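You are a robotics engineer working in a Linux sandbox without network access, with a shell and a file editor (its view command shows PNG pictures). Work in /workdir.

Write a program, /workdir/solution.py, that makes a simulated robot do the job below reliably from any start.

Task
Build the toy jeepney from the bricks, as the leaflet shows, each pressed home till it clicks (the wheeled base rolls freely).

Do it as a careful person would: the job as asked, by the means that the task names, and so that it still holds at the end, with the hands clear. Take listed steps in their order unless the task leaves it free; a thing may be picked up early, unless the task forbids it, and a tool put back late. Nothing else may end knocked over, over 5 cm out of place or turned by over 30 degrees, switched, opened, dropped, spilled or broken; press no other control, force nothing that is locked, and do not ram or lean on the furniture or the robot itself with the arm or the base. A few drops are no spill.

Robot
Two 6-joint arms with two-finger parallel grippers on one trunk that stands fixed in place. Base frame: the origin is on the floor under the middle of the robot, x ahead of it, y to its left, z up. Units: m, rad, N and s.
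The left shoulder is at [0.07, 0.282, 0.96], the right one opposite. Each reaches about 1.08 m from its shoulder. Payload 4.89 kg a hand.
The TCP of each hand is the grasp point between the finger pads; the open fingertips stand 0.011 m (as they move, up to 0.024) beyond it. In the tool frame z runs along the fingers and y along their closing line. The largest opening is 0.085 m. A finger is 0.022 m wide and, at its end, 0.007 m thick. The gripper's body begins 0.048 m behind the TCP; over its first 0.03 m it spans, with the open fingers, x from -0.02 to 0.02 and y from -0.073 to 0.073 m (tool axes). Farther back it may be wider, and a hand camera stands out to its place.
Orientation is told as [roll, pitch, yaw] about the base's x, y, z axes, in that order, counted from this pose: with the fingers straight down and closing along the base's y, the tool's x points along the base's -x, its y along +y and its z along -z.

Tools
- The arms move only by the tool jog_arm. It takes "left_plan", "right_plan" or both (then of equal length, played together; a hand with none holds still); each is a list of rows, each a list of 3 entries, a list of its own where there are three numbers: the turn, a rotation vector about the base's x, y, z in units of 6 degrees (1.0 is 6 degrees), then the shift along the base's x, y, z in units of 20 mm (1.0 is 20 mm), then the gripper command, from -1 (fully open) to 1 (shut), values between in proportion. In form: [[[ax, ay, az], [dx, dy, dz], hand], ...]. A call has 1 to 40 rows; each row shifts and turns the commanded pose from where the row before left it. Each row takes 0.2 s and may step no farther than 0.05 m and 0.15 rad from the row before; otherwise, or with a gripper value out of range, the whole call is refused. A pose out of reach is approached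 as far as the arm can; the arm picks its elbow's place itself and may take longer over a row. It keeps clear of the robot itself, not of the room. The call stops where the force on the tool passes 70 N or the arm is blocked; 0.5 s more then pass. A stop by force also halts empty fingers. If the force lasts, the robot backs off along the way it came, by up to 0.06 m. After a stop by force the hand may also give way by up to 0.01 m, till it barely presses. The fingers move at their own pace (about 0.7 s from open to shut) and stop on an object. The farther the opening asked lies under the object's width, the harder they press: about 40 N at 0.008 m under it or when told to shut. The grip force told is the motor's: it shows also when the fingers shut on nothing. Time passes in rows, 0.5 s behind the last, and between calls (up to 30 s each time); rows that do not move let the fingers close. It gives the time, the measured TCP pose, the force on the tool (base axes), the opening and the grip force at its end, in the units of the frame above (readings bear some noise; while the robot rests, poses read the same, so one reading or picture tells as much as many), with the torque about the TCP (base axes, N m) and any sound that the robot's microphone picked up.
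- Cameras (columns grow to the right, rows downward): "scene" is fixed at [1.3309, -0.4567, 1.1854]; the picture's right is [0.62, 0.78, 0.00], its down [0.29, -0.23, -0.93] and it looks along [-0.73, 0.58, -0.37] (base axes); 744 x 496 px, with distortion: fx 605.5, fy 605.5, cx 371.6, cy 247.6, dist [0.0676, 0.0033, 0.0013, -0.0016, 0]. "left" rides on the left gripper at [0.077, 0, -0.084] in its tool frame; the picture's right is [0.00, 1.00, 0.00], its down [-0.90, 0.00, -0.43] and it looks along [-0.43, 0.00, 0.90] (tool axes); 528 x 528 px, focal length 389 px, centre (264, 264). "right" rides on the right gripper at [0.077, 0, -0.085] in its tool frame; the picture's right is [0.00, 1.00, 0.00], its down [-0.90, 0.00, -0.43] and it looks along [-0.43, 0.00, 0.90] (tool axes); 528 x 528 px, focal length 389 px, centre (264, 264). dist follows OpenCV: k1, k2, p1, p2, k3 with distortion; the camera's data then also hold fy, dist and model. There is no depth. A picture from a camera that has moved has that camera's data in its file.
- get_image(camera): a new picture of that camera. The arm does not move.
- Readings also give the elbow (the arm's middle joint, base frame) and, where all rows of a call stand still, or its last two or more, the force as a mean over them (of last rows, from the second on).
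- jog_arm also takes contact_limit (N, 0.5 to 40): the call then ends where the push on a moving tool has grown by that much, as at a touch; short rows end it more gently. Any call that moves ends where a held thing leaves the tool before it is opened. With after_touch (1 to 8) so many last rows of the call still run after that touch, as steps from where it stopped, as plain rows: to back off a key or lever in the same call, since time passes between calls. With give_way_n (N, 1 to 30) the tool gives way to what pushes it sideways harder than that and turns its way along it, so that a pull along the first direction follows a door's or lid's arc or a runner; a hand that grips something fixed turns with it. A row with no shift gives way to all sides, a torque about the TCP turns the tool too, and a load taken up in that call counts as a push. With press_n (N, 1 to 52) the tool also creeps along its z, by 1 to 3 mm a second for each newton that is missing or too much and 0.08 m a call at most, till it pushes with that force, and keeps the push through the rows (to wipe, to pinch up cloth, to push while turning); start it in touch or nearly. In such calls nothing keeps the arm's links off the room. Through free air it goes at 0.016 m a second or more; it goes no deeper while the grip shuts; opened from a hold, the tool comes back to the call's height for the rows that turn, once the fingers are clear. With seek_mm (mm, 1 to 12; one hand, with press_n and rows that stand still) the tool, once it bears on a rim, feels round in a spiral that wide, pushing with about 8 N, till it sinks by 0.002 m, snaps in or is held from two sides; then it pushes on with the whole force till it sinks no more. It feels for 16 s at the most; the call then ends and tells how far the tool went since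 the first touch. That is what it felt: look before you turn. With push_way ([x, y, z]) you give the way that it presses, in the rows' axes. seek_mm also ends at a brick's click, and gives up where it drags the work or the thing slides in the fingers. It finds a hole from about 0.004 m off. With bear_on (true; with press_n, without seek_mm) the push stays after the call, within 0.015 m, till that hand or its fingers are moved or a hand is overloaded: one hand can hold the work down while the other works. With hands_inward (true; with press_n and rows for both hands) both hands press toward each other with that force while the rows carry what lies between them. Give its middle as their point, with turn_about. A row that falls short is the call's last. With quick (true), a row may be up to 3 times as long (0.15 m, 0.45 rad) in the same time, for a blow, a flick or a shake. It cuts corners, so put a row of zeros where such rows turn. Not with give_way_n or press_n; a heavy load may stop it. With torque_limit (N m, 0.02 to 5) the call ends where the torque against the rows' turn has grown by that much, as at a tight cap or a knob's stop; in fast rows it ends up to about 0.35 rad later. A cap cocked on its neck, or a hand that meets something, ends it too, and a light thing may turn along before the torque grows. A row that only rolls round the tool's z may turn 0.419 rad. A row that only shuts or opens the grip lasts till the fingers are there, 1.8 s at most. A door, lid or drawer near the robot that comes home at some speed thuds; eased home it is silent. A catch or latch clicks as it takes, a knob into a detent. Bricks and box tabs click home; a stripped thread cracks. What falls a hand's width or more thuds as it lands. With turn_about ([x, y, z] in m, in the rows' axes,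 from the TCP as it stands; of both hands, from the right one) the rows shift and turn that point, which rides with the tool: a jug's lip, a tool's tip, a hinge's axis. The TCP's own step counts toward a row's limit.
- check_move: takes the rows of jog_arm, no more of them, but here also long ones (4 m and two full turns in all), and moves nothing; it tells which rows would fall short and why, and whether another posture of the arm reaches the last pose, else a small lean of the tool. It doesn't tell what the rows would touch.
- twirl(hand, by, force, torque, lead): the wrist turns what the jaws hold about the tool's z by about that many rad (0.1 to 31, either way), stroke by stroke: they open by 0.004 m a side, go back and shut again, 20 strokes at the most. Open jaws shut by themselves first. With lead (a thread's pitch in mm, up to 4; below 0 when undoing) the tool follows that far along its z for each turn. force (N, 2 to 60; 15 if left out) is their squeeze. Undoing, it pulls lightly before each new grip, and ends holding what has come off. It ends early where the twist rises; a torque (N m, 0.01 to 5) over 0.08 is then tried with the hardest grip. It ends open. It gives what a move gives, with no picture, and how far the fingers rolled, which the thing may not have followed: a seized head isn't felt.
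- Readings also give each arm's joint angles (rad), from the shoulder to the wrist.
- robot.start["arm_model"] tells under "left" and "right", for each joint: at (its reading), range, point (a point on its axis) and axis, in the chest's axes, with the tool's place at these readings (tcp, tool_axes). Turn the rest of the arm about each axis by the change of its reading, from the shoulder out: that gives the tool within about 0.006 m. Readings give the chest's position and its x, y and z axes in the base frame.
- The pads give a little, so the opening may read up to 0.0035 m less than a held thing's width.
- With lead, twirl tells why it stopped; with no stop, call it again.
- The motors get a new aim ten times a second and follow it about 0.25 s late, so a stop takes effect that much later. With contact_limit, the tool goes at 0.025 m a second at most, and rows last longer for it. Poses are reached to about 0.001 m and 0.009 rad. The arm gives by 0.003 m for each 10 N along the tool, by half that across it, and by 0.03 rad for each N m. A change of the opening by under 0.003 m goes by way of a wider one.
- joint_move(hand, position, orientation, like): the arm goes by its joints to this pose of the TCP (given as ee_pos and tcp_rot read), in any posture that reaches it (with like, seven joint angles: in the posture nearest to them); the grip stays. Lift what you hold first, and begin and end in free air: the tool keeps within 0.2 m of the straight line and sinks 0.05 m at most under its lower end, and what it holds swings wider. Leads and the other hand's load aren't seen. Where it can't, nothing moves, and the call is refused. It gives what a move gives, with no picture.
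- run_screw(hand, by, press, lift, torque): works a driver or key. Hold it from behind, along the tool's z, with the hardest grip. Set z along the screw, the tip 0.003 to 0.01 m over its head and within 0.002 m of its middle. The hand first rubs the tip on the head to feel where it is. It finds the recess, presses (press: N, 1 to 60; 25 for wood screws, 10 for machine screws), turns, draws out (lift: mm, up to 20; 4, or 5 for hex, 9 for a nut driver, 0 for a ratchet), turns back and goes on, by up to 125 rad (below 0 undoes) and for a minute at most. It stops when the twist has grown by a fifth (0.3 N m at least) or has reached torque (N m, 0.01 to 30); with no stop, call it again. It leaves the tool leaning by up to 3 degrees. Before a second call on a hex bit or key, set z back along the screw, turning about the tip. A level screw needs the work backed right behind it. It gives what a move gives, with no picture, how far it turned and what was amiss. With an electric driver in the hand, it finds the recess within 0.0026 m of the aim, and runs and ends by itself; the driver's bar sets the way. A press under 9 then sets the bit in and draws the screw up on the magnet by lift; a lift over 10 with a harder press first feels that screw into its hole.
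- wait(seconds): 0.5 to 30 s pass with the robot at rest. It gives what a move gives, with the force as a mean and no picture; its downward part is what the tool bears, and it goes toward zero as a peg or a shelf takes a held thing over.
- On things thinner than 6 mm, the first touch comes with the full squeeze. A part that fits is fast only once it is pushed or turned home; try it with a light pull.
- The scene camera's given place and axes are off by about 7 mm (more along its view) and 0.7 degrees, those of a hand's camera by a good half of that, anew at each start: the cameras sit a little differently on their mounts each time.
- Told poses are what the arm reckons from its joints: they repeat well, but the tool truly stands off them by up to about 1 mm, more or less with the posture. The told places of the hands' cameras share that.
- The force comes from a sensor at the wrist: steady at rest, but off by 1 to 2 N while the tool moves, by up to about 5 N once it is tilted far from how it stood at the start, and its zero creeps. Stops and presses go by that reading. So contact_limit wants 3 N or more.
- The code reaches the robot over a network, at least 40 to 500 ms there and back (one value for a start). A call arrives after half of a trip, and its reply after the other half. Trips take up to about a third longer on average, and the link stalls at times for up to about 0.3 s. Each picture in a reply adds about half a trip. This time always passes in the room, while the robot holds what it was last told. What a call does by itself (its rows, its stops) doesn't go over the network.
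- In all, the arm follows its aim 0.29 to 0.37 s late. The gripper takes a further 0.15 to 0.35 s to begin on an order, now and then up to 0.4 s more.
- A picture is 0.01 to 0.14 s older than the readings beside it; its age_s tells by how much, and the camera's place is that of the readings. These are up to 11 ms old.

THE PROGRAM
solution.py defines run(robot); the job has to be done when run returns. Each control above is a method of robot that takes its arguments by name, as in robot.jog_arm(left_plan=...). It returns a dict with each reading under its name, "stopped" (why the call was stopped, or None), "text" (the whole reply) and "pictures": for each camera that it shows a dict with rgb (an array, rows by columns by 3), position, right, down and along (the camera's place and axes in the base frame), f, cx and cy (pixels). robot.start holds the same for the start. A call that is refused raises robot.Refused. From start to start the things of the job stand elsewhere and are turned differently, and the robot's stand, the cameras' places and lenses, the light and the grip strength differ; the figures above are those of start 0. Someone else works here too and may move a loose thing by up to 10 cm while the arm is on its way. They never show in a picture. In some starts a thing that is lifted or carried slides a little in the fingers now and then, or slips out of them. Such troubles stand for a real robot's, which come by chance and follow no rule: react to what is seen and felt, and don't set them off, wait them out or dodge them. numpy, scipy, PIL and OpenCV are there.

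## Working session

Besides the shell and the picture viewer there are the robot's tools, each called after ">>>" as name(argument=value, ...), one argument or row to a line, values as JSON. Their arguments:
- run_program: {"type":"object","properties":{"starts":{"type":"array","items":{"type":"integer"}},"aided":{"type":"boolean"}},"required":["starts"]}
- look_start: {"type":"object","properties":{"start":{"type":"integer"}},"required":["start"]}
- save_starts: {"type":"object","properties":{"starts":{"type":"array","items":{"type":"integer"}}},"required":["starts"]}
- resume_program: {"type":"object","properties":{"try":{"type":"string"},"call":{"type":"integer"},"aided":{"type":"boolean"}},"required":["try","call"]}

Start 0 reads:
t: 0.0
left_ee_pos: [0.5942, 0.3244, 1.0019]
left_tcp_rot: [0.0, 0.0, 0.0]
left_ft_force: [0.0, 0.0, 0.0]
left_wrist_torque: [0.0, 0.0, 0.0]
left_gripper_width: 0.0853
left_finger_force: 0.0
left_joint angles: [-0.072, 0.138, 0.0, 1.791, 1.929, 1.571, -0.072]
left_elbow: [0.119, 0.417, 1.3811]
right_ee_pos: [0.5817, -0.177, 1.083]
right_tcp_rot: [0.0, 0.0, 0.0]
right_ft_force: [0.0, 0.0, 0.0]
right_wrist_torque: [0.0, 0.0, 0.0]
right_gripper_width: 0.0853
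right_finger_force: 0.1
right_joint angles: [0.201, 0.169, 0.0, 1.541, 1.71, 1.571, 0.201]
right_elbow: [0.128, -0.399, 1.3789]
chest position: [-0.0001, -0.0001, 0.96]
chest axes: [[1.0, 0.0, 0.0], [0.0, 1.0, 0.0], [0.0, 0.0, 1.0]]
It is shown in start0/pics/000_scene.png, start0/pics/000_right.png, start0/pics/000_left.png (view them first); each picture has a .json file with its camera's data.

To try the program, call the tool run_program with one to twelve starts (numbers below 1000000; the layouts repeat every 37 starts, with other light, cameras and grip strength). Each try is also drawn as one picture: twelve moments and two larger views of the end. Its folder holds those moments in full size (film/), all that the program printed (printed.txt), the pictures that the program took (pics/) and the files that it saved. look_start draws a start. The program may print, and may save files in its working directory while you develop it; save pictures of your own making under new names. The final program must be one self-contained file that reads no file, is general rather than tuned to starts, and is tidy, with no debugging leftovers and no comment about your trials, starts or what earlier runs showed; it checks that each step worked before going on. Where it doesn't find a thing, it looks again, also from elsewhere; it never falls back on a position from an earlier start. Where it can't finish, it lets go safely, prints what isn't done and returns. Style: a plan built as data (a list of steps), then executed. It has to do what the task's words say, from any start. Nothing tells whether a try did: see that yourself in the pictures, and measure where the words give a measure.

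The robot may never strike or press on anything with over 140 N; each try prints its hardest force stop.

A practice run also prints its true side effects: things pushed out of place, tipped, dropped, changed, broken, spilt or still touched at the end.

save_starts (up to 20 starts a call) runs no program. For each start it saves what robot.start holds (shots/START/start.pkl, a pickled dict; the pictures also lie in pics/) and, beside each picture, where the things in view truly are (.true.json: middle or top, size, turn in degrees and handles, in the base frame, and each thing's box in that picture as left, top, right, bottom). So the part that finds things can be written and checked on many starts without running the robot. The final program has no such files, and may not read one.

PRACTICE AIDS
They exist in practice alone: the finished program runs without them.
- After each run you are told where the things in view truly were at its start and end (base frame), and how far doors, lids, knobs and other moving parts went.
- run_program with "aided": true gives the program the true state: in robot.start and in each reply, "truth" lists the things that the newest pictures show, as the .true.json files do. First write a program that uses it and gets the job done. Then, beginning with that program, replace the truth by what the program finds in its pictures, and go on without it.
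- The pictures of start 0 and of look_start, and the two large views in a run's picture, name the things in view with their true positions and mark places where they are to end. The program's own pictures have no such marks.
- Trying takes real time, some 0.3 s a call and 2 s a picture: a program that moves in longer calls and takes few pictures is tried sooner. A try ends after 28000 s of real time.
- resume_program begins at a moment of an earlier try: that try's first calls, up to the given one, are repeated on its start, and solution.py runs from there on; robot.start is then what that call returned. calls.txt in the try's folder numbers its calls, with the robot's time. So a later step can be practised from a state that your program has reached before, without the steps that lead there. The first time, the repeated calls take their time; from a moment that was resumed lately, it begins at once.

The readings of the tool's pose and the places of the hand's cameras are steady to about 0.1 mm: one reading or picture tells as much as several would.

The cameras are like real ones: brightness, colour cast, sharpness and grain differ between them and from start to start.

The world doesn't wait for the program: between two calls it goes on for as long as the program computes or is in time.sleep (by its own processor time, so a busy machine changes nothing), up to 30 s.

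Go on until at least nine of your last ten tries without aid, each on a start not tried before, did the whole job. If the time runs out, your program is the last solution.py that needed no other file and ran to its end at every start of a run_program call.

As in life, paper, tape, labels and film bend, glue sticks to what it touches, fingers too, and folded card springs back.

```bash
cd /workdir; ls -laR . | head -50; cat start0/pics/*.json; nproc; python3 -V; free -g
```

```text
.:
total 16
drwxr-xr-x  4 agent agent 4096 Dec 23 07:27 .
drwxr-xr-x 22 root  root  4096 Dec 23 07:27 ..
drwxr-xr-x  2 agent agent 4096 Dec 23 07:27 pics
drwxr-xr-x  3 agent agent 4096 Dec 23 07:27 start0

./pics:
total 8
drwxr-xr-x 2 agent agent 4096 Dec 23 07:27 .
drwxr-xr-x 4 agent agent 4096 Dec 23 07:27 ..

./start0:
total 12
drwxr-xr-x 3 agent agent 4096 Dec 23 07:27 .
drwxr-xr-x 4 agent agent 4096 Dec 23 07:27 ..
drwxr-xr-x 2 agent agent 4096 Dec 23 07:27 pics

./start0/pics:
total 1384
drwxr-xr-x 2 agent agent   4096 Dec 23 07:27 .
drwxr-xr-x 3 agent agent   4096 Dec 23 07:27 ..
-rw-r--r-- 1 agent agent    195 Jan  1  1970 000_left.json
-rw-r--r-- 1 agent agent 418774 Jan  1  1970 000_left.png
-rw-r--r-- 1 agent agent    196 Jan  1  1970 000_right.json
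-rw-r--r-- 1 agent agent 362777 Jan  1  1970 000_right.png
-rw-r--r-- 1 agent agent    275 Jan  1  1970 000_scene.json
-rw-r--r-- 1 agent agent 606604 Jan  1  1970 000_scene.png
{"position": [0.5174, 0.3243, 1.0853], "right": [-0.0006, 1.0, 0.0007], "down": [0.9027, 0.0002, 0.4304], "along": [0.4304, 0.0009, -0.9027], "f": 389.1, "cx": 264.0, "cy": 264.0, "age_s": 0.091}{"position": [0.5043, -0.1775, 1.1663], "right": [0.0003, 1.0, 0.0012], "down": [0.9028, -0.0008, 0.4301], "along": [0.4301, 0.0009, -0.9028], "f": 389.1, "cx": 264.0, "cy": 264.0, "age_s": 0.096}{"position": [1.3309, -0.4567, 1.1854], "right": [0.6199, 0.7847, 0.0], "down": [0.2869, -0.2266, -0.9308], "along": [-0.7304, 0.577, -0.3656], "f": 605.5, "cx": 371.6, "cy": 247.6, "fy": 605.5, "dist": [0.0676, 0.0033, 0.0013, -0.0016, 0], "model": "radial", "age_s": 0.118}2
Python 3.13.15
               total        used        free      shared  buff/cache   available
Mem:               3           0           3           0           0           3
Swap:              0           0           0
```

View /workdir/start0/pics/000_scene.png

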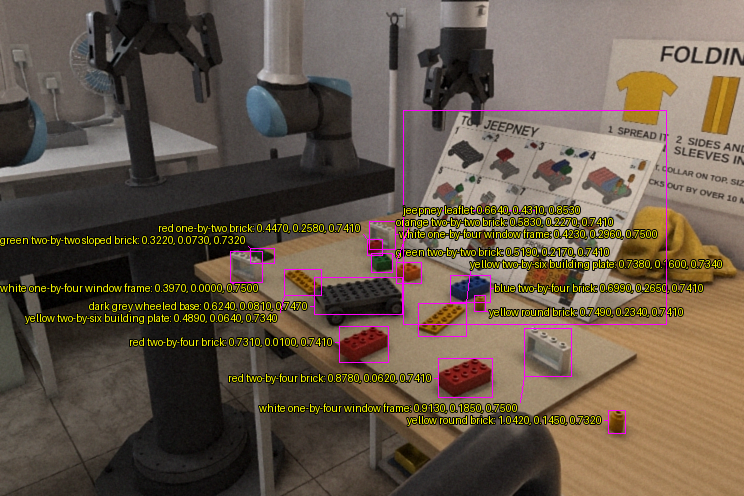

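View /workdir/start0/pics/000_right.png

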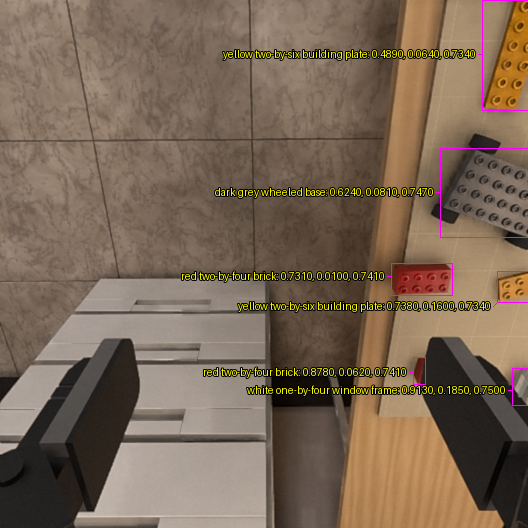

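View /workdir/start0/pics/000_left.png

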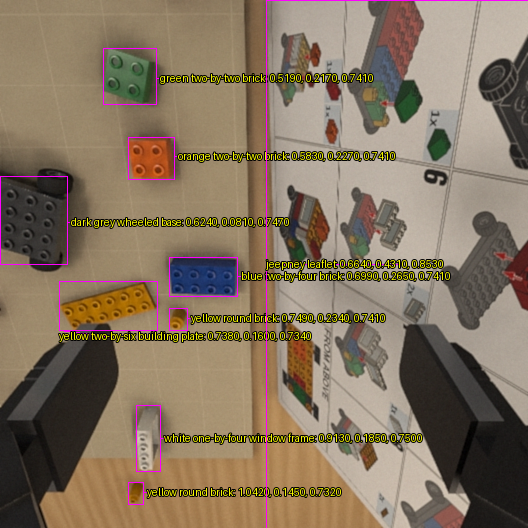

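>>> save_starts(
  starts=[0,1,2,3,4,5,6,7,8,9,10,11,12,13,14,15,16,17,18,19],
)

```text
shots/0: start.pkl, pics/000_scene.true.json, pics/000_right.true.json, pics/000_left.true.json
shots/1: start.pkl, pics/000_scene.true.json, pics/000_right.true.json, pics/000_left.true.json
shots/2: start.pkl, pics/000_scene.true.json, pics/000_right.true.json, pics/000_left.true.json
shots/3: start.pkl, pics/000_scene.true.json, pics/000_right.true.json, pics/000_left.true.json
shots/4: start.pkl, pics/000_scene.true.json, pics/000_right.true.json, pics/000_left.true.json
shots/5: start.pkl, pics/000_scene.true.json, pics/000_right.true.json, pics/000_left.true.json
shots/6: start.pkl, pics/000_scene.true.json, pics/000_right.true.json, pics/000_left.true.json
shots/7: start.pkl, pics/000_scene.true.json, pics/000_right.true.json, pics/000_left.true.json
shots/8: start.pkl, pics/000_scene.true.json, pics/000_right.true.json, pics/000_left.true.json
shots/9: start.pkl, pics/000_scene.true.json, pics/000_right.true.json, pics/000_left.true.json
shots/10: start.pkl, pics/000_scene.true.json, pics/000_right.true.json, pics/000_left.true.json
shots/11: start.pkl, pics/000_scene.true.json, pics/000_right.true.json, pics/000_left.true.json
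shots/12: start.pkl, pics/000_scene.true.json, pics/000_right.true.json, pics/000_left.true.json
shots/13: start.pkl, pics/000_scene.true.json, pics/000_right.true.json, pics/000_left.true.json
shots/14: start.pkl, pics/000_scene.true.json, pics/000_right.true.json, pics/000_left.true.json
shots/15: start.pkl, pics/000_scene.true.json, pics/000_right.true.json, pics/000_left.true.json
shots/16: start.pkl, pics/000_scene.true.json, pics/000_right.true.json, pics/000_left.true.json
shots/17: start.pkl, pics/000_scene.true.json, pics/000_right.true.json, pics/000_left.true.json
shots/18: start.pkl, pics/000_scene.true.json, pics/000_right.true.json, pics/000_left.true.json
shots/19: start.pkl, pics/000_scene.true.json, pics/000_right.true.json, pics/000_left.true.json
```

```bash
cd /workdir; ls -R shots | head -40; cat shots/0/pics/*scene*.true.json; pip list 2>/dev/null
```

```text
shots:
0
1
10
11
12
13
14
15
16
17
18
19
2
3
4
5
6
7
8
9

shots/0:
pics
start.pkl

shots/0/pics:
000_left.json
000_left.png
000_left.true.json
000_right.json
000_right.png
000_right.true.json
000_scene.json
000_scene.png
000_scene.true.json

shots/1:
pics
start.pkl
{"time_s": 0.0, "things": [{"name": "dark grey wheeled base", "centre": [0.624, 0.081, 0.747], "size": [0.128, 0.09, 0.036], "yaw": 71.0, "tilt": 0, "foot_top_z": [0.729, 0.765], "box": [314, 277, 402, 314]}, {"name": "red two-by-four brick", "centre": [0.731, 0.01, 0.741], "size": [0.064, 0.032, 0.023], "yaw": 92.0, "tilt": 0, "foot_top_z": [0.729, 0.752], "box": [339, 326, 388, 362]}, {"name": "red two-by-four brick", "centre": [0.878, 0.062, 0.741], "size": [0.064, 0.032, 0.023], "yaw": -94.0, "tilt": 0, "foot_top_z": [0.729, 0.752], "box": [438, 358, 492, 397]}, {"name": "blue two-by-four brick", "centre": [0.699, 0.265, 0.741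], "size": [0.064, 0.032, 0.023], "yaw": -92.0, "tilt": 0, "foot_top_z": [0.729, 0.752], "box": [450, 275, 490, 302]}, {"name": "green two-by-two brick", "centre": [0.519, 0.217, 0.741], "size": [0.032, 0.032, 0.023], "yaw": -17.0, "tilt": 0, "foot_top_z": [0.729, 0.752], "box": [371, 253, 392, 272]}, {"name": "yellow round brick", "centre": [0.749, 0.234, 0.741], "size": [0.016, 0.016, 0.023], "yaw": -106.0, "tilt": 0, "foot_top_z": [0.729, 0.752], "box": [474, 295, 485, 311]}, {"name": "yellow round brick", "centre": [1.042, 0.145, 0.732], "size": [0.016, 0.016, 0.023], "yaw": 131.0, "tilt": 0, "foot_top_z": [0.72, 0.743], "box": [608, 410, 625, 433]}, {"name": "green two-by-two sloped brick", "centre": [0.322, 0.073, 0.732], "size": [0.032, 0.032, 0.023], "yaw": 105.0, "tilt": 0, "foot_top_z": [0.72, 0.743], "box": [250, 248, 274, 263]}, {"name": "white one-by-four window frame", "centre": [0.913, 0.185, 0.75], "size": [0.064, 0.016, 0.043], "yaw": 175.0, "tilt": 0, "foot_top_z": [0.729, 0.772], "box": [524, 328, 571, 376]}, {"name": "white one-by-four window frame", "centre": [0.397, 0.0, 0.75], "size": [0.064, 0.016, 0.043], "yaw": 13.0, "tilt": 0, "foot_top_z": [0.729, 0.772], "box": [230, 251, 262, 282]}, {"name": "white one-by-four window frame", "centre": [0.423, 0.296, 0.75], "size": [0.064, 0.016, 0.043], "yaw": -179.0, "tilt": 0, "foot_top_z": [0.729, 0.772], "box": [369, 221, 395, 249]}, {"name": "yellow two-by-six building plate", "centre": [0.489, 0.064, 0.734], "size": [0.096, 0.032, 0.011], "yaw": -5.0, "tilt": 0, "foot_top_z": [0.729, 0.74], "box": [284, 269, 321, 295]}, {"name": "yellow two-by-six building plate", "centre": [0.738, 0.16, 0.734], "size": [0.096, 0.032, 0.011], "yaw": 106.0, "tilt": 0, "foot_top_z": [0.729, 0.74], "box": [418, 303, 466,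 336]}, {"name": "orange two-by-two brick", "centre": [0.583, 0.227, 0.741], "size": [0.032, 0.032, 0.023], "yaw": 90.0, "tilt": 0, "foot_top_z": [0.729, 0.752], "box": [396, 262, 421, 283]}, {"name": "red one-by-two brick", "centre": [0.447, 0.258, 0.741], "size": [0.032, 0.016, 0.023], "yaw": 108.0, "tilt": 0, "foot_top_z": [0.729, 0.752], "box": [367, 239, 382, 255]}, {"name": "jeepney leaflet", "centre": [0.664, 0.431, 0.853], "size": [0.42, 0.193, 0.265], "yaw": 2.0, "tilt": 0, "foot_top_z": [0.72, 0.985], "box": [403, 110, 666, 324]}]}
```

```bash
cd /workdir; ls; python3 -c "
import pickle
d=pickle.load(open('shots/0/start.pkl','rb'))
for k,v in d.items():
    if k=='pictures':
        for c,p in v.items(): print(c,{a:(b if a!='rgb' else b.shape) for a,b in p.items()})
    else: print(k,repr(v))
"; python3 -c "
import numpy, scipy, cv2, PIL; print(numpy.__version__, scipy.__version__, cv2.__version__, PIL.__version__)"; python3 -c "import matplotlib" ; which gcc g++
```

```text
pics
shots
start0
stopped None
text 't: 0.0\nleft_ee_pos: [0.5942, 0.3244, 1.0019]\nleft_tcp_rot: [0.0, 0.0, 0.0]\nleft_ft_force: [0.0, 0.0, 0.0]\nleft_wrist_torque: [0.0, 0.0, 0.0]\nleft_gripper_width: 0.0853\nleft_finger_force: 0.0\nleft_joint angles: [-0.072, 0.138, 0.0, 1.791, 1.929, 1.571, -0.072]\nleft_elbow: [0.119, 0.417, 1.3811]\nright_ee_pos: [0.5817, -0.177, 1.083]\nright_tcp_rot: [0.0, 0.0, 0.0]\nright_ft_force: [0.0, 0.0, 0.0]\nright_wrist_torque: [0.0, 0.0, 0.0]\nright_gripper_width: 0.0853\nright_finger_force: 0.1\nright_joint angles: [0.201, 0.169, 0.0, 1.541, 1.71, 1.571, 0.201]\nright_elbow: [0.128, -0.399, 1.3789]\nchest position: [-0.0001, -0.0001, 0.96]\nchest axes: [[1.0, 0.0, 0.0], [0.0, 1.0, 0.0], [0.0, 0.0, 1.0]]'
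t 0.0
left_ee_pos [0.5942, 0.3244, 1.0019]
left_tcp_rot [0.0, 0.0, 0.0]
left_ft_force [0.0, 0.0, 0.0]
left_wrist_torque [0.0, 0.0, 0.0]
left_gripper_width 0.0853
left_finger_force 0.0
left_joint angles [-0.072, 0.138, 0.0, 1.791, 1.929, 1.571, -0.072]
left_elbow [0.119, 0.417, 1.3811]
right_ee_pos [0.5817, -0.177, 1.083]
right_tcp_rot [0.0, 0.0, 0.0]
right_ft_force [0.0, 0.0, 0.0]
right_wrist_torque [0.0, 0.0, 0.0]
right_gripper_width 0.0853
right_finger_force 0.1
right_joint angles [0.201, 0.169, 0.0, 1.541, 1.71, 1.571, 0.201]
right_elbow [0.128, -0.399, 1.3789]
chest position [-0.0001, -0.0001, 0.96]
chest axes [[1.0, 0.0, 0.0], [0.0, 1.0, 0.0], [0.0, 0.0, 1.0]]
scene {'position': array([ 1.3309, -0.4567,  1.1854]), 'right': array([0.6199, 0.7847, 0.    ]), 'down': array([ 0.2869, -0.2266, -0.9308]), 'along': array([-0.7304,  0.577 , -0.3656]), 'f': 605.5, 'cx': 371.6, 'cy': 247.6, 'fy': 605.5, 'dist': array([ 0.0676,  0.0033,  0.0013, -0.0016,  0.    ]), 'model': 'radial', 'age_s': 0.118, 'rgb': (496, 744, 3)}
right {'position': array([ 0.5043, -0.1775,  1.1663]), 'right': array([3.0e-04, 1.0e+00, 1.2e-03]), 'down': array([ 9.028e-01, -8.000e-04,  4.301e-01]), 'along': array([ 4.301e-01,  9.000e-04, -9.028e-01]), 'f': 389.1, 'cx': 264.0, 'cy': 264.0, 'age_s': 0.096, 'rgb': (528, 528, 3)}
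left {'position': array([0.5174, 0.3243, 1.0853]), 'right': array([-6.e-04,  1.e+00,  7.e-04]), 'down': array([9.027e-01, 2.000e-04, 4.304e-01]), 'along': array([ 4.304e-01,  9.000e-04, -9.027e-01]), 'f': 389.1, 'cx': 264.0, 'cy': 264.0, 'age_s': 0.091, 'rgb': (528, 528, 3)}
arm_model {'left': {'at': [-0.07243, 0.13771, 0.0, 1.79018, 1.92824, 1.57045, -0.07208], 'range': [[-2.96706, 2.96706], [-1.65806, 1.95477], [0.0, 0.0], [0.03491, 2.86234], [-1.15192, 4.76475], [-2.96706, 2.96706], [-3.05433, 3.05433]], 'point': [[0.06, 0.42, 0.0], [0.07, 0.2824, 0.0], [0.07, 0.2824, 0.0], [0.1187, 0.4172, 0.421], [0.485, 0.4438, 0.2839], [0.4942, 0.3171, 0.2839], [0.594, 0.3243, 0.184]], 'axis': [[0.0, 0.0, -1.0], [-0.0723, 0.9974, 0.0], [0.0, 0.0, 0.0], [-0.0723, 0.9974, 0.0], [0.0723, -0.9974, 0.0], [0.9974, 0.0723, 0.0004], [-0.0004, 0.0002, 1.0]], 'slides': [False, False, False, False, False, False, False], 'tcp': [0.594, 0.3243, 0.0419], 'tool_axes': [[-1.0, -0.0002, -0.0004], [-0.0002, 1.0, -0.0002], [0.0004, -0.0002, -1.0]]}, 'right': {'at': [0.20071, 0.1686, 0.0, 1.54095, 1.70972, 1.57062, 0.20089], 'range': [[-2.96706, 2.96706], [-1.65806, 1.95477], [0.0, 0.0], [0.03491, 2.86234], [-1.15192, 4.76475], [-2.96706, 2.96706], [-3.05433, 3.05433]], 'point': [[0.06, -0.42, 0.0], [0.0325, -0.2848, 0.0], [0.0325, -0.2848, 0.0], [0.1285, -0.3989, 0.419], [0.5089, -0.3216, 0.3648], [0.4836, -0.1971, 0.3648], [0.5816, -0.1772, 0.2648]], 'axis': [[0.0, 0.0, 1.0], [-0.1993, 0.9799, 0.0], [0.0, 0.0, 0.0], [-0.1993, 0.9799, 0.0], [0.1993, -0.9799, 0.0], [-0.9799, -0.1993, -0.0003], [0.0002, 0.0003, -1.0]], 'slides': [False, False, False, False, False, False, False], 'tcp': [0.5817, -0.1771, 0.1228], 'tool_axes': [[-1.0, 0.0003, -0.0002], [0.0003, 1.0, 0.0003], [0.0002, 0.0003, -1.0]]}}
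2.3.5 1.16.1 4.12.0 12.3.0Traceback (most recent call last):
  File "<string>", line 1, in <module>
    import matplotlib
ModuleNotFoundError: No module named 'matplotlib'
which: no gcc in (/usr/local/sbin:/usr/local/bin:/usr/sbin:/usr/bin:/sbin:/bin)
which: no g++ in (/usr/local/sbin:/usr/local/bin:/usr/sbin:/usr/bin:/sbin:/bin)
```

>>> save_starts(
  starts=[20,21,22,23,24,25,26,27,28,29,30,31,32,33,34,35,36],
)

```text
shots/20: start.pkl, pics/000_scene.true.json, pics/000_right.true.json, pics/000_left.true.json
shots/21: start.pkl, pics/000_scene.true.json, pics/000_right.true.json, pics/000_left.true.json
shots/22: start.pkl, pics/000_scene.true.json, pics/000_right.true.json, pics/000_left.true.json
shots/23: start.pkl, pics/000_scene.true.json, pics/000_right.true.json, pics/000_left.true.json
shots/24: start.pkl, pics/000_scene.true.json, pics/000_right.true.json, pics/000_left.true.json
shots/25: start.pkl, pics/000_scene.true.json, pics/000_right.true.json, pics/000_left.true.json
shots/26: start.pkl, pics/000_scene.true.json, pics/000_right.true.json, pics/000_left.true.json
shots/27: start.pkl, pics/000_scene.true.json, pics/000_right.true.json, pics/000_left.true.json
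shots/28: start.pkl, pics/000_scene.true.json, pics/000_right.true.json, pics/000_left.true.json
shots/29: start.pkl, pics/000_scene.true.json, pics/000_right.true.json, pics/000_left.true.json
shots/30: start.pkl, pics/000_scene.true.json, pics/000_right.true.json, pics/000_left.true.json
shots/31: start.pkl, pics/000_scene.true.json, pics/000_right.true.json, pics/000_left.true.json
shots/32: start.pkl, pics/000_scene.true.json, pics/000_right.true.json, pics/000_left.true.json
shots/33: start.pkl, pics/000_scene.true.json, pics/000_right.true.json, pics/000_left.true.json
shots/34: start.pkl, pics/000_scene.true.json, pics/000_right.true.json, pics/000_left.true.json
shots/35: start.pkl, pics/000_scene.true.json, pics/000_right.true.json, pics/000_left.true.json
shots/36: start.pkl, pics/000_scene.true.json, pics/000_right.true.json, pics/000_left.true.json
```

```bash
cd /workdir; mkdir -p viz; cat > tools_sheet.py <<'E'
import sys, cv2, numpy as np
def sheet(files, out, cols, scale=1.0):
    ims=[cv2.imread(f) for f in files]
    ims=[cv2.resize(i,None,fx=scale,fy=scale,interpolation=cv2.INTER_AREA if scale<1 else cv2.INTER_CUBIC) for i in ims]
    h=max(i.shape[0] for i in ims); w=max(i.shape[1] for i in ims)
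    rows=(len(ims)+cols-1)//cols
    S=np.zeros((rows*h,cols*w,3),np.uint8)
    for k,(i,f) in enumerate(zip(ims,files)):
        r,c=divmod(k,cols)
        S[r*h:r*h+i.shape[0],c*w:c*w+i.shape[1]]=i
        cv2.putText(S,f[-32:],(c*w+4,r*h+14),0,0.45,(0,255,255),1)
    cv2.imwrite(out,S)
if __name__=='__main__':
    sheet(sys.argv[4:],sys.argv[1],int(sys.argv[2]),float(sys.argv[3]))
E
python3 tools_sheet.py viz/a.png 3 0.85 shots/{0,1,2,3,4,5,6,7,8}/pics/000_scene.png
python3 - <<'E'
import json,pickle,glob
for s in range(37):
    T={}
    for c in ['scene','left','right']:
        for t in json.load(open(f'shots/{s}/pics/000_{c}.true.json'))['things']:
            T[(t['name'],tuple(t['centre']))]=t
    d=pickle.load(open(f'shots/{s}/start.pkl','rb'))
    b=[t for t in T.values() if 'base' in t['name']]
    l=[t for t in T.values() if 'leaf' in t['name']]
    print(s,len(T),'base',[(t['centre'],t['yaw']) for t in b],'leaf',[(t['centre'],t['yaw']) for t in l],d['left_ee_pos'],d['right_ee_pos'],d['pictures']['scene']['position'])
E
```

```text
0 16 base [([0.624, 0.081, 0.747], 71.0)] leaf [([0.664, 0.431, 0.853], 2.0)] [0.5942, 0.3244, 1.0019] [0.5817, -0.177, 1.083] [ 1.3309 -0.4567  1.1854]
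1 16 base [([0.567, 0.134, 0.747], 180.0)] leaf [([0.684, 0.345, 0.853], 0.0)] [0.6485, 0.285, 0.9902] [0.5732, -0.2259, 1.0455] [ 1.2319 -0.5581  1.259 ]
2 16 base [([0.708, 0.118, 0.747], 135.0)] leaf [] [0.6732, 0.4193, 1.0688] [0.5421, -0.1428, 1.0633] [ 0.9267 -0.8486  1.2375]
3 16 base [([0.618, 0.085, 0.747], -103.0)] leaf [] [0.5276, 0.1886, 1.0455] [0.5669, -0.1873, 1.0332] [ 0.0346 -0.6306  1.127 ]
4 16 base [([0.688, 0.103, 0.747], 165.0)] leaf [([0.685, 0.381, 0.853], -2.0)] [0.6633, 0.3337, 1.0902] [0.6452, -0.2818, 1.0899] [ 1.3413 -0.4351  1.2282]
5 16 base [([0.639, 0.248, 0.747], -16.0)] leaf [] [0.527, 0.2971, 1.0721] [0.5561, -0.0695, 1.0594] [ 1.3775 -0.4076  1.2651]
6 16 base [([0.648, 0.106, 0.747], 12.0)] leaf [] [0.4873, 0.2778, 1.0812] [0.6479, -0.1809, 1.0427] [-0.1424 -0.136   1.272 ]
7 16 base [([0.632, 0.099, 0.747], -135.0)] leaf [([0.654, 0.332, 0.853], -3.0)] [0.6844, 0.3901, 1.0169] [0.5471, -0.124, 1.0251] [ 1.3468 -0.39    1.0811]
8 16 base [([0.567, 0.134, 0.747], 180.0)] leaf [([0.684, 0.329, 0.853], 0.0)] [0.5569, 0.261, 1.0596] [0.6347, -0.2221, 1.0115] [-0.1807 -0.2216  1.0582]
9 16 base [([0.57, 0.198, 0.747], 178.0)] leaf [([0.722, 0.376, 0.853], -1.0)] [0.6643, 0.3708, 1.0565] [0.5431, -0.1394, 1.0826] [ 1.3335 -0.4949  1.1196]
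10 16 base [([0.845, 0.122, 0.747], 111.0)] leaf [([0.649, 0.323, 0.853], 1.0)] [0.4884, 0.2752, 1.0735] [0.5228, -0.2029, 1.0607] [ 1.3199 -0.5259  1.1928]
11 16 base [([0.579, 0.168, 0.747], -180.0)] leaf [([0.667, 0.378, 0.853], -1.0)] [0.6526, 0.4453, 0.9877] [0.5474, -0.1225, 0.993] [-0.163  -0.1422  1.0984]
12 16 base [([0.79, 0.074, 0.747], -41.0)] leaf [] [0.536, 0.1628, 1.0134] [0.6345, -0.3491, 1.0869] [ 0.6216 -0.9295  1.2676]
13 16 base [([0.74, 0.153, 0.747], -31.0)] leaf [] [0.6572, 0.3257, 1.0842] [0.6113, -0.285, 1.0299] [-0.0724  0.0567  1.2363]
14 16 base [([0.667, 0.184, 0.747], 180.0)] leaf [([0.701, 0.381, 0.853], 3.0)] [0.5774, 0.2571, 1.0821] [0.6131, -0.219, 1.0472] [-0.125  -0.1797  1.1252]
15 16 base [([0.615, 0.006, 0.747], 7.0)] leaf [] [0.5376, 0.1578, 1.0544] [0.6223, -0.3143, 1.0394] [ 0.9453 -0.8828  1.2193]
16 16 base [([0.688, 0.178, 0.747], 13.0)] leaf [([0.735, 0.399, 0.853], 0.0)] [0.5834, 0.3192, 1.0816] [0.6667, -0.1668, 1.029] [ 1.2921 -0.5331  1.1954]
17 16 base [([0.898, 0.188, 0.747], 171.0)] leaf [] [0.5454, 0.2747, 0.9912] [0.5301, -0.1832, 1.0847] [ 0.7825 -0.7792  1.2534]
18 16 base [([0.712, -0.017, 0.747], 59.0)] leaf [([0.709, 0.373, 0.853], 1.0)] [0.5351, 0.3209, 1.0431] [0.5461, -0.127, 1.0291] [ 1.3376 -0.4665  1.1075]
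19 16 base [([0.638, -0.069, 0.747], 49.0)] leaf [] [0.5373, 0.1595, 1.0306] [0.6043, -0.3033, 1.0575] [ 0.9754 -0.7877  1.2459]
20 16 base [([0.708, 0.047, 0.747], 135.0)] leaf [] [0.534, 0.1698, 1.0506] [0.5722, -0.235, 1.0558] [-0.1357  0.1461  1.1023]
21 16 base [([0.637, 0.047, 0.747], 135.0)] leaf [] [0.5411, 0.1475, 1.0022] [0.7036, -0.3366, 1.0226] [-0.2238  0.135   1.107 ]
22 16 base [([0.675, 0.079, 0.747], 108.0)] leaf [([0.692, 0.332, 0.853], 3.0)] [0.567, 0.234, 1.0174] [0.6025, -0.2392, 1.0662] [-0.016  -0.614   1.1528]
23 16 base [([0.738, 0.083, 0.747], 125.0)] leaf [] [0.5226, 0.2032, 1.062] [0.6444, -0.2887, 1.0175] [-0.2044  0.1111  1.0644]
24 16 base [([0.708, 0.118, 0.747], 135.0)] leaf [] [0.5034, 0.2477, 1.0835] [0.5367, -0.1622, 1.0544] [-0.1794  0.1053  1.2399]
25 16 base [([0.567, 0.134, 0.747], 180.0)] leaf [([0.696, 0.348, 0.853], -1.0)] [0.5831, 0.2731, 0.9825] [0.6093, -0.2549, 1.0342] [ 1.3083 -0.4264  1.1931]
26 16 base [([0.567, 0.134, 0.747], 180.0)] leaf [([0.668, 0.334, 0.853], 1.0)] [0.5333, 0.2744, 1.0485] [0.6803, -0.1865, 1.0221] [-0.2115 -0.1913  1.1423]
27 16 base [([0.779, 0.188, 0.747], 135.0)] leaf [] [0.5846, 0.3263, 1.0788] [0.5535, -0.2589, 1.0838] [-0.9546 -0.009   1.1709]
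28 16 base [([0.414, 0.277, 0.743], -2.0)] leaf [] [0.5645, 0.5768, 1.0825] [0.5599, -0.0133, 0.999] [ 1.4467 -0.2444  1.1553]
29 16 base [([0.567, 0.134, 0.747], 180.0)] leaf [([0.665, 0.32, 0.853], 0.0)] [0.6177, 0.2533, 0.9983] [0.5397, -0.1515, 1.0194] [ 1.2809 -0.5788  1.1966]
30 16 base [([0.86, 0.035, 0.747], 131.0)] leaf [] [0.5744, 0.3192, 1.0642] [0.6959, -0.339, 0.9986] [ 0.7445 -0.9338  1.0453]
31 16 base [([0.582, 0.123, 0.747], 68.0)] leaf [([0.695, 0.335, 0.853], 1.0)] [0.5713, 0.3357, 1.072] [0.5282, -0.1885, 1.0472] [ 1.323  -0.3915  1.1275]
32 16 base [([0.644, 0.132, 0.747], 21.0)] leaf [([0.734, 0.34, 0.853], 2.0)] [0.5942, 0.3657, 1.082] [0.5937, -0.2375, 0.9855] [ 1.2957 -0.5178  1.2243]
33 16 base [([0.701, 0.106, 0.747], 135.0)] leaf [] [0.5686, 0.2929, 1.0084] [0.5189, -0.2126, 1.0807] [-0.1684 -0.1283  1.2586]
34 16 base [([0.779, 0.188, 0.747], 135.0)] leaf [] [0.6741, 0.3575, 1.0377] [0.6537, -0.2616, 1.0772] [ 0.7984 -0.862   1.202 ]
35 16 base [([0.587, 0.125, 0.747], -176.0)] leaf [([0.591, 0.374, 0.853], 1.0)] [0.5041, 0.2451, 1.0919] [0.54, -0.1515, 1.0483] [ 1.208  -0.5495  1.1085]
36 16 base [([0.512, 0.125, 0.747], -19.0)] leaf [] [0.5511, 0.275, 1.0077] [0.5291, -0.187, 1.0156] [-0.1451 -0.1678  1.0624]
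```

View /workdir/viz/a.png

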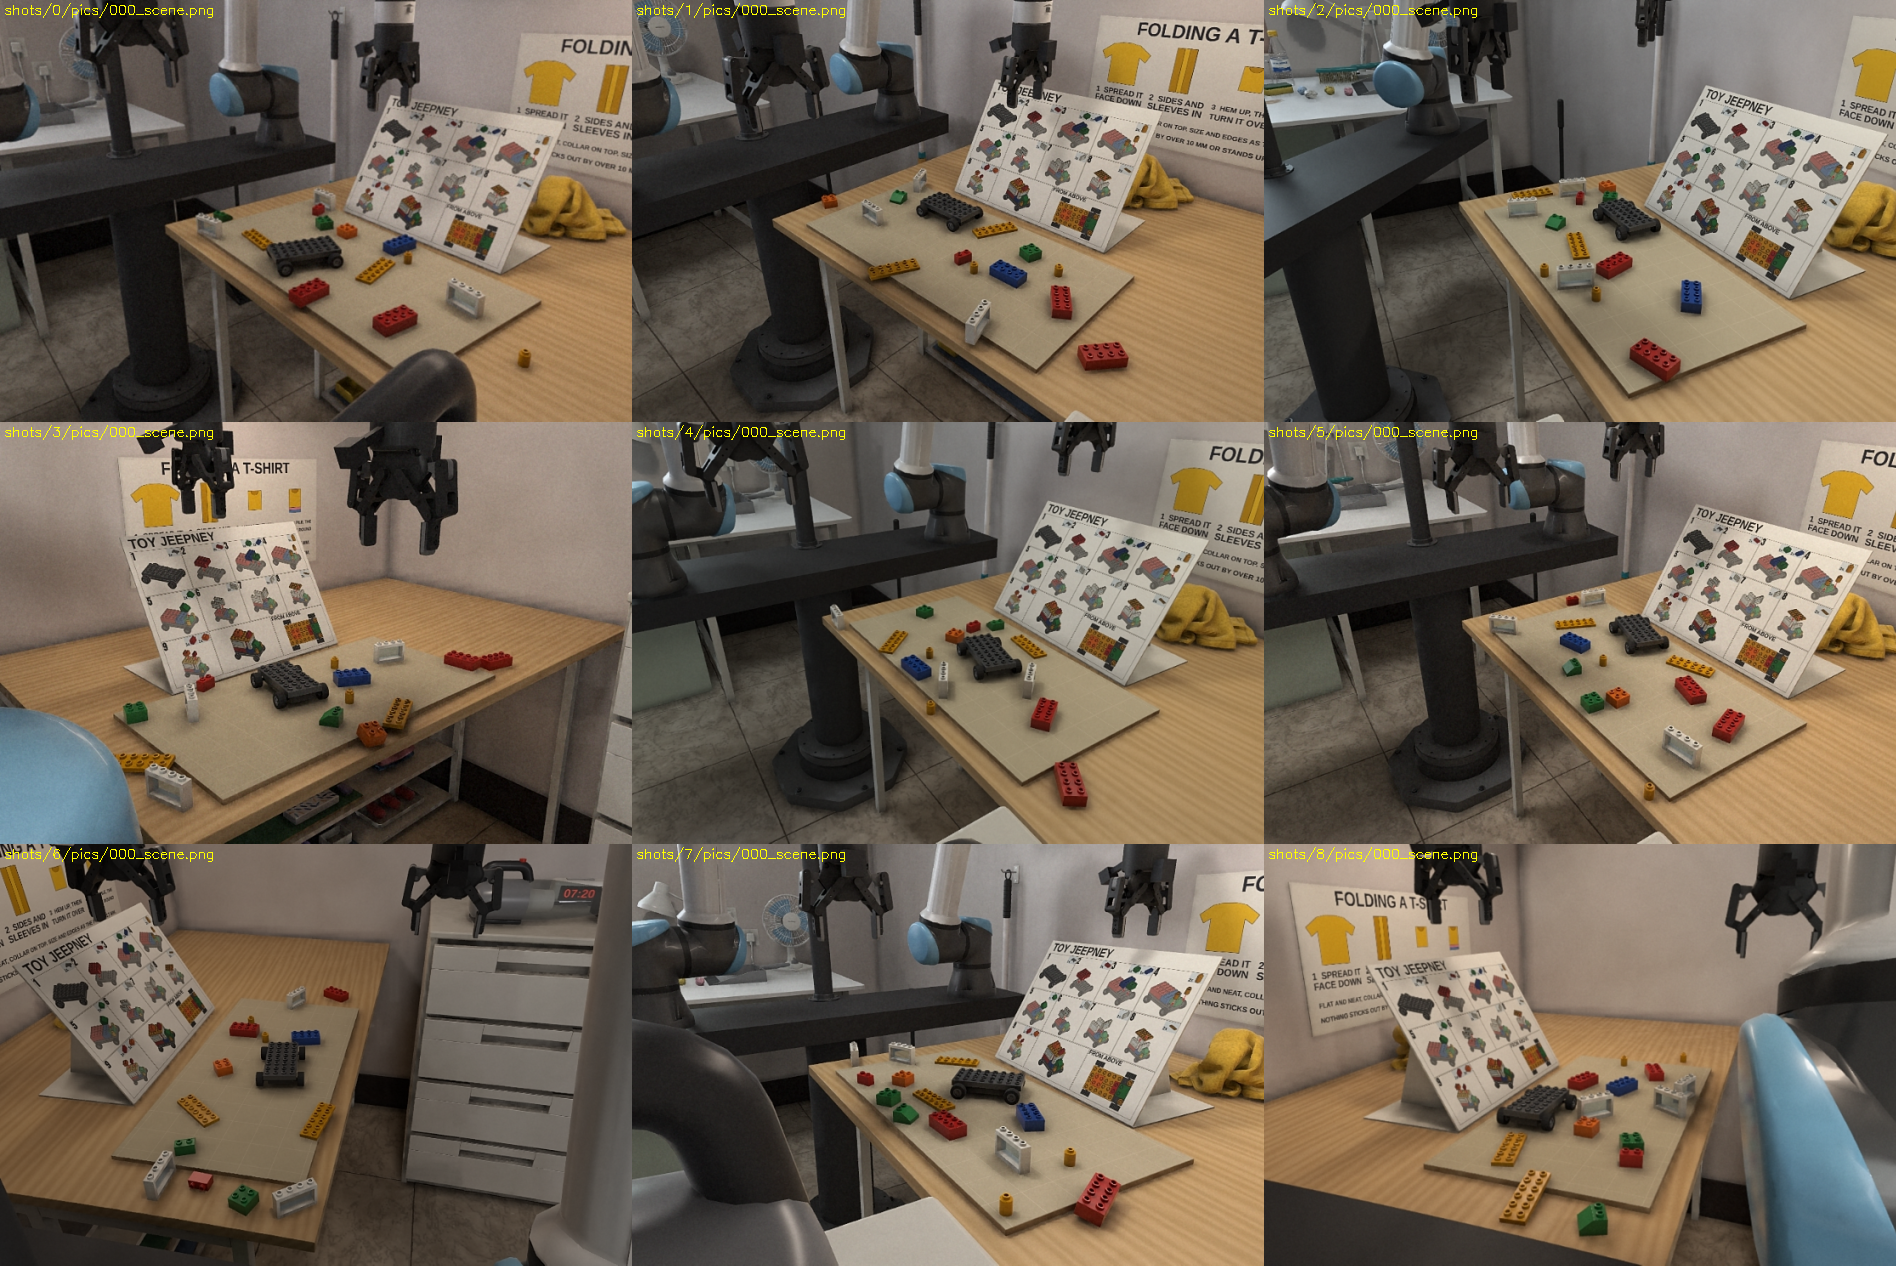

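```bash
cd /workdir; python3 - <<'E'
import json,pickle,glob,collections
names=collections.Counter()
allT=[]
for s in range(37):
    T={}
    for c in ['scene','left','right']:
        for t in json.load(open(f'shots/{s}/pics/000_{c}.true.json'))['things']:
            T[(t['name'],tuple(t['centre']))]=t
    for t in T.values():
        names[t['name']]+=1
        t['s']=s
        allT.append(t)
print(names)
for t in allT:
    if t['tilt']!=0 or (t['foot_top_z'][0] not in (0.72,0.729)) : print(t)
import numpy as np
P=np.array([t['centre'] for t in allT if t['size'][0]<0.2])
print(P.min(0),P.max(0))
for t in allT:
    if t['size'][0]>0.2: print(t['s'],t['name'],t['centre'],t['size'],t['yaw'])
E
python3 tools_sheet.py viz/a.png 3 0.85 shots/{9,10,11,12,13,15,17,27,28}/pics/000_scene.png
```

```text
Counter({'white one-by-four window frame': 111, 'red two-by-four brick': 74, 'yellow round brick': 74, 'yellow two-by-six building plate': 74, 'dark grey wheeled base': 37, 'blue two-by-four brick': 37, 'green two-by-two brick': 37, 'green two-by-two sloped brick': 37, 'orange two-by-two brick': 37, 'red one-by-two brick': 37, 'jeepney leaflet': 18, 'toy wheel': 17, 'beige project board': 2})
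{'name': 'yellow two-by-six building plate', 'centre': [0.317, 0.041, 0.73], 'size': [0.096, 0.032, 0.011], 'yaw': 129.0, 'tilt': 6, 'foot_top_z': [0.72, 0.74], 's': 3}
{'name': 'orange two-by-two brick', 'centre': [0.607, -0.124, 0.737], 'size': [0.032, 0.032, 0.023], 'yaw': -12.0, 'tilt': 18, 'foot_top_z': [0.72, 0.754], 'box': [303, 189, 344, 232], 's': 3}Traceback (most recent call last):
  File "<stdin>", line 15, in <module>
KeyError: 'tilt'
```

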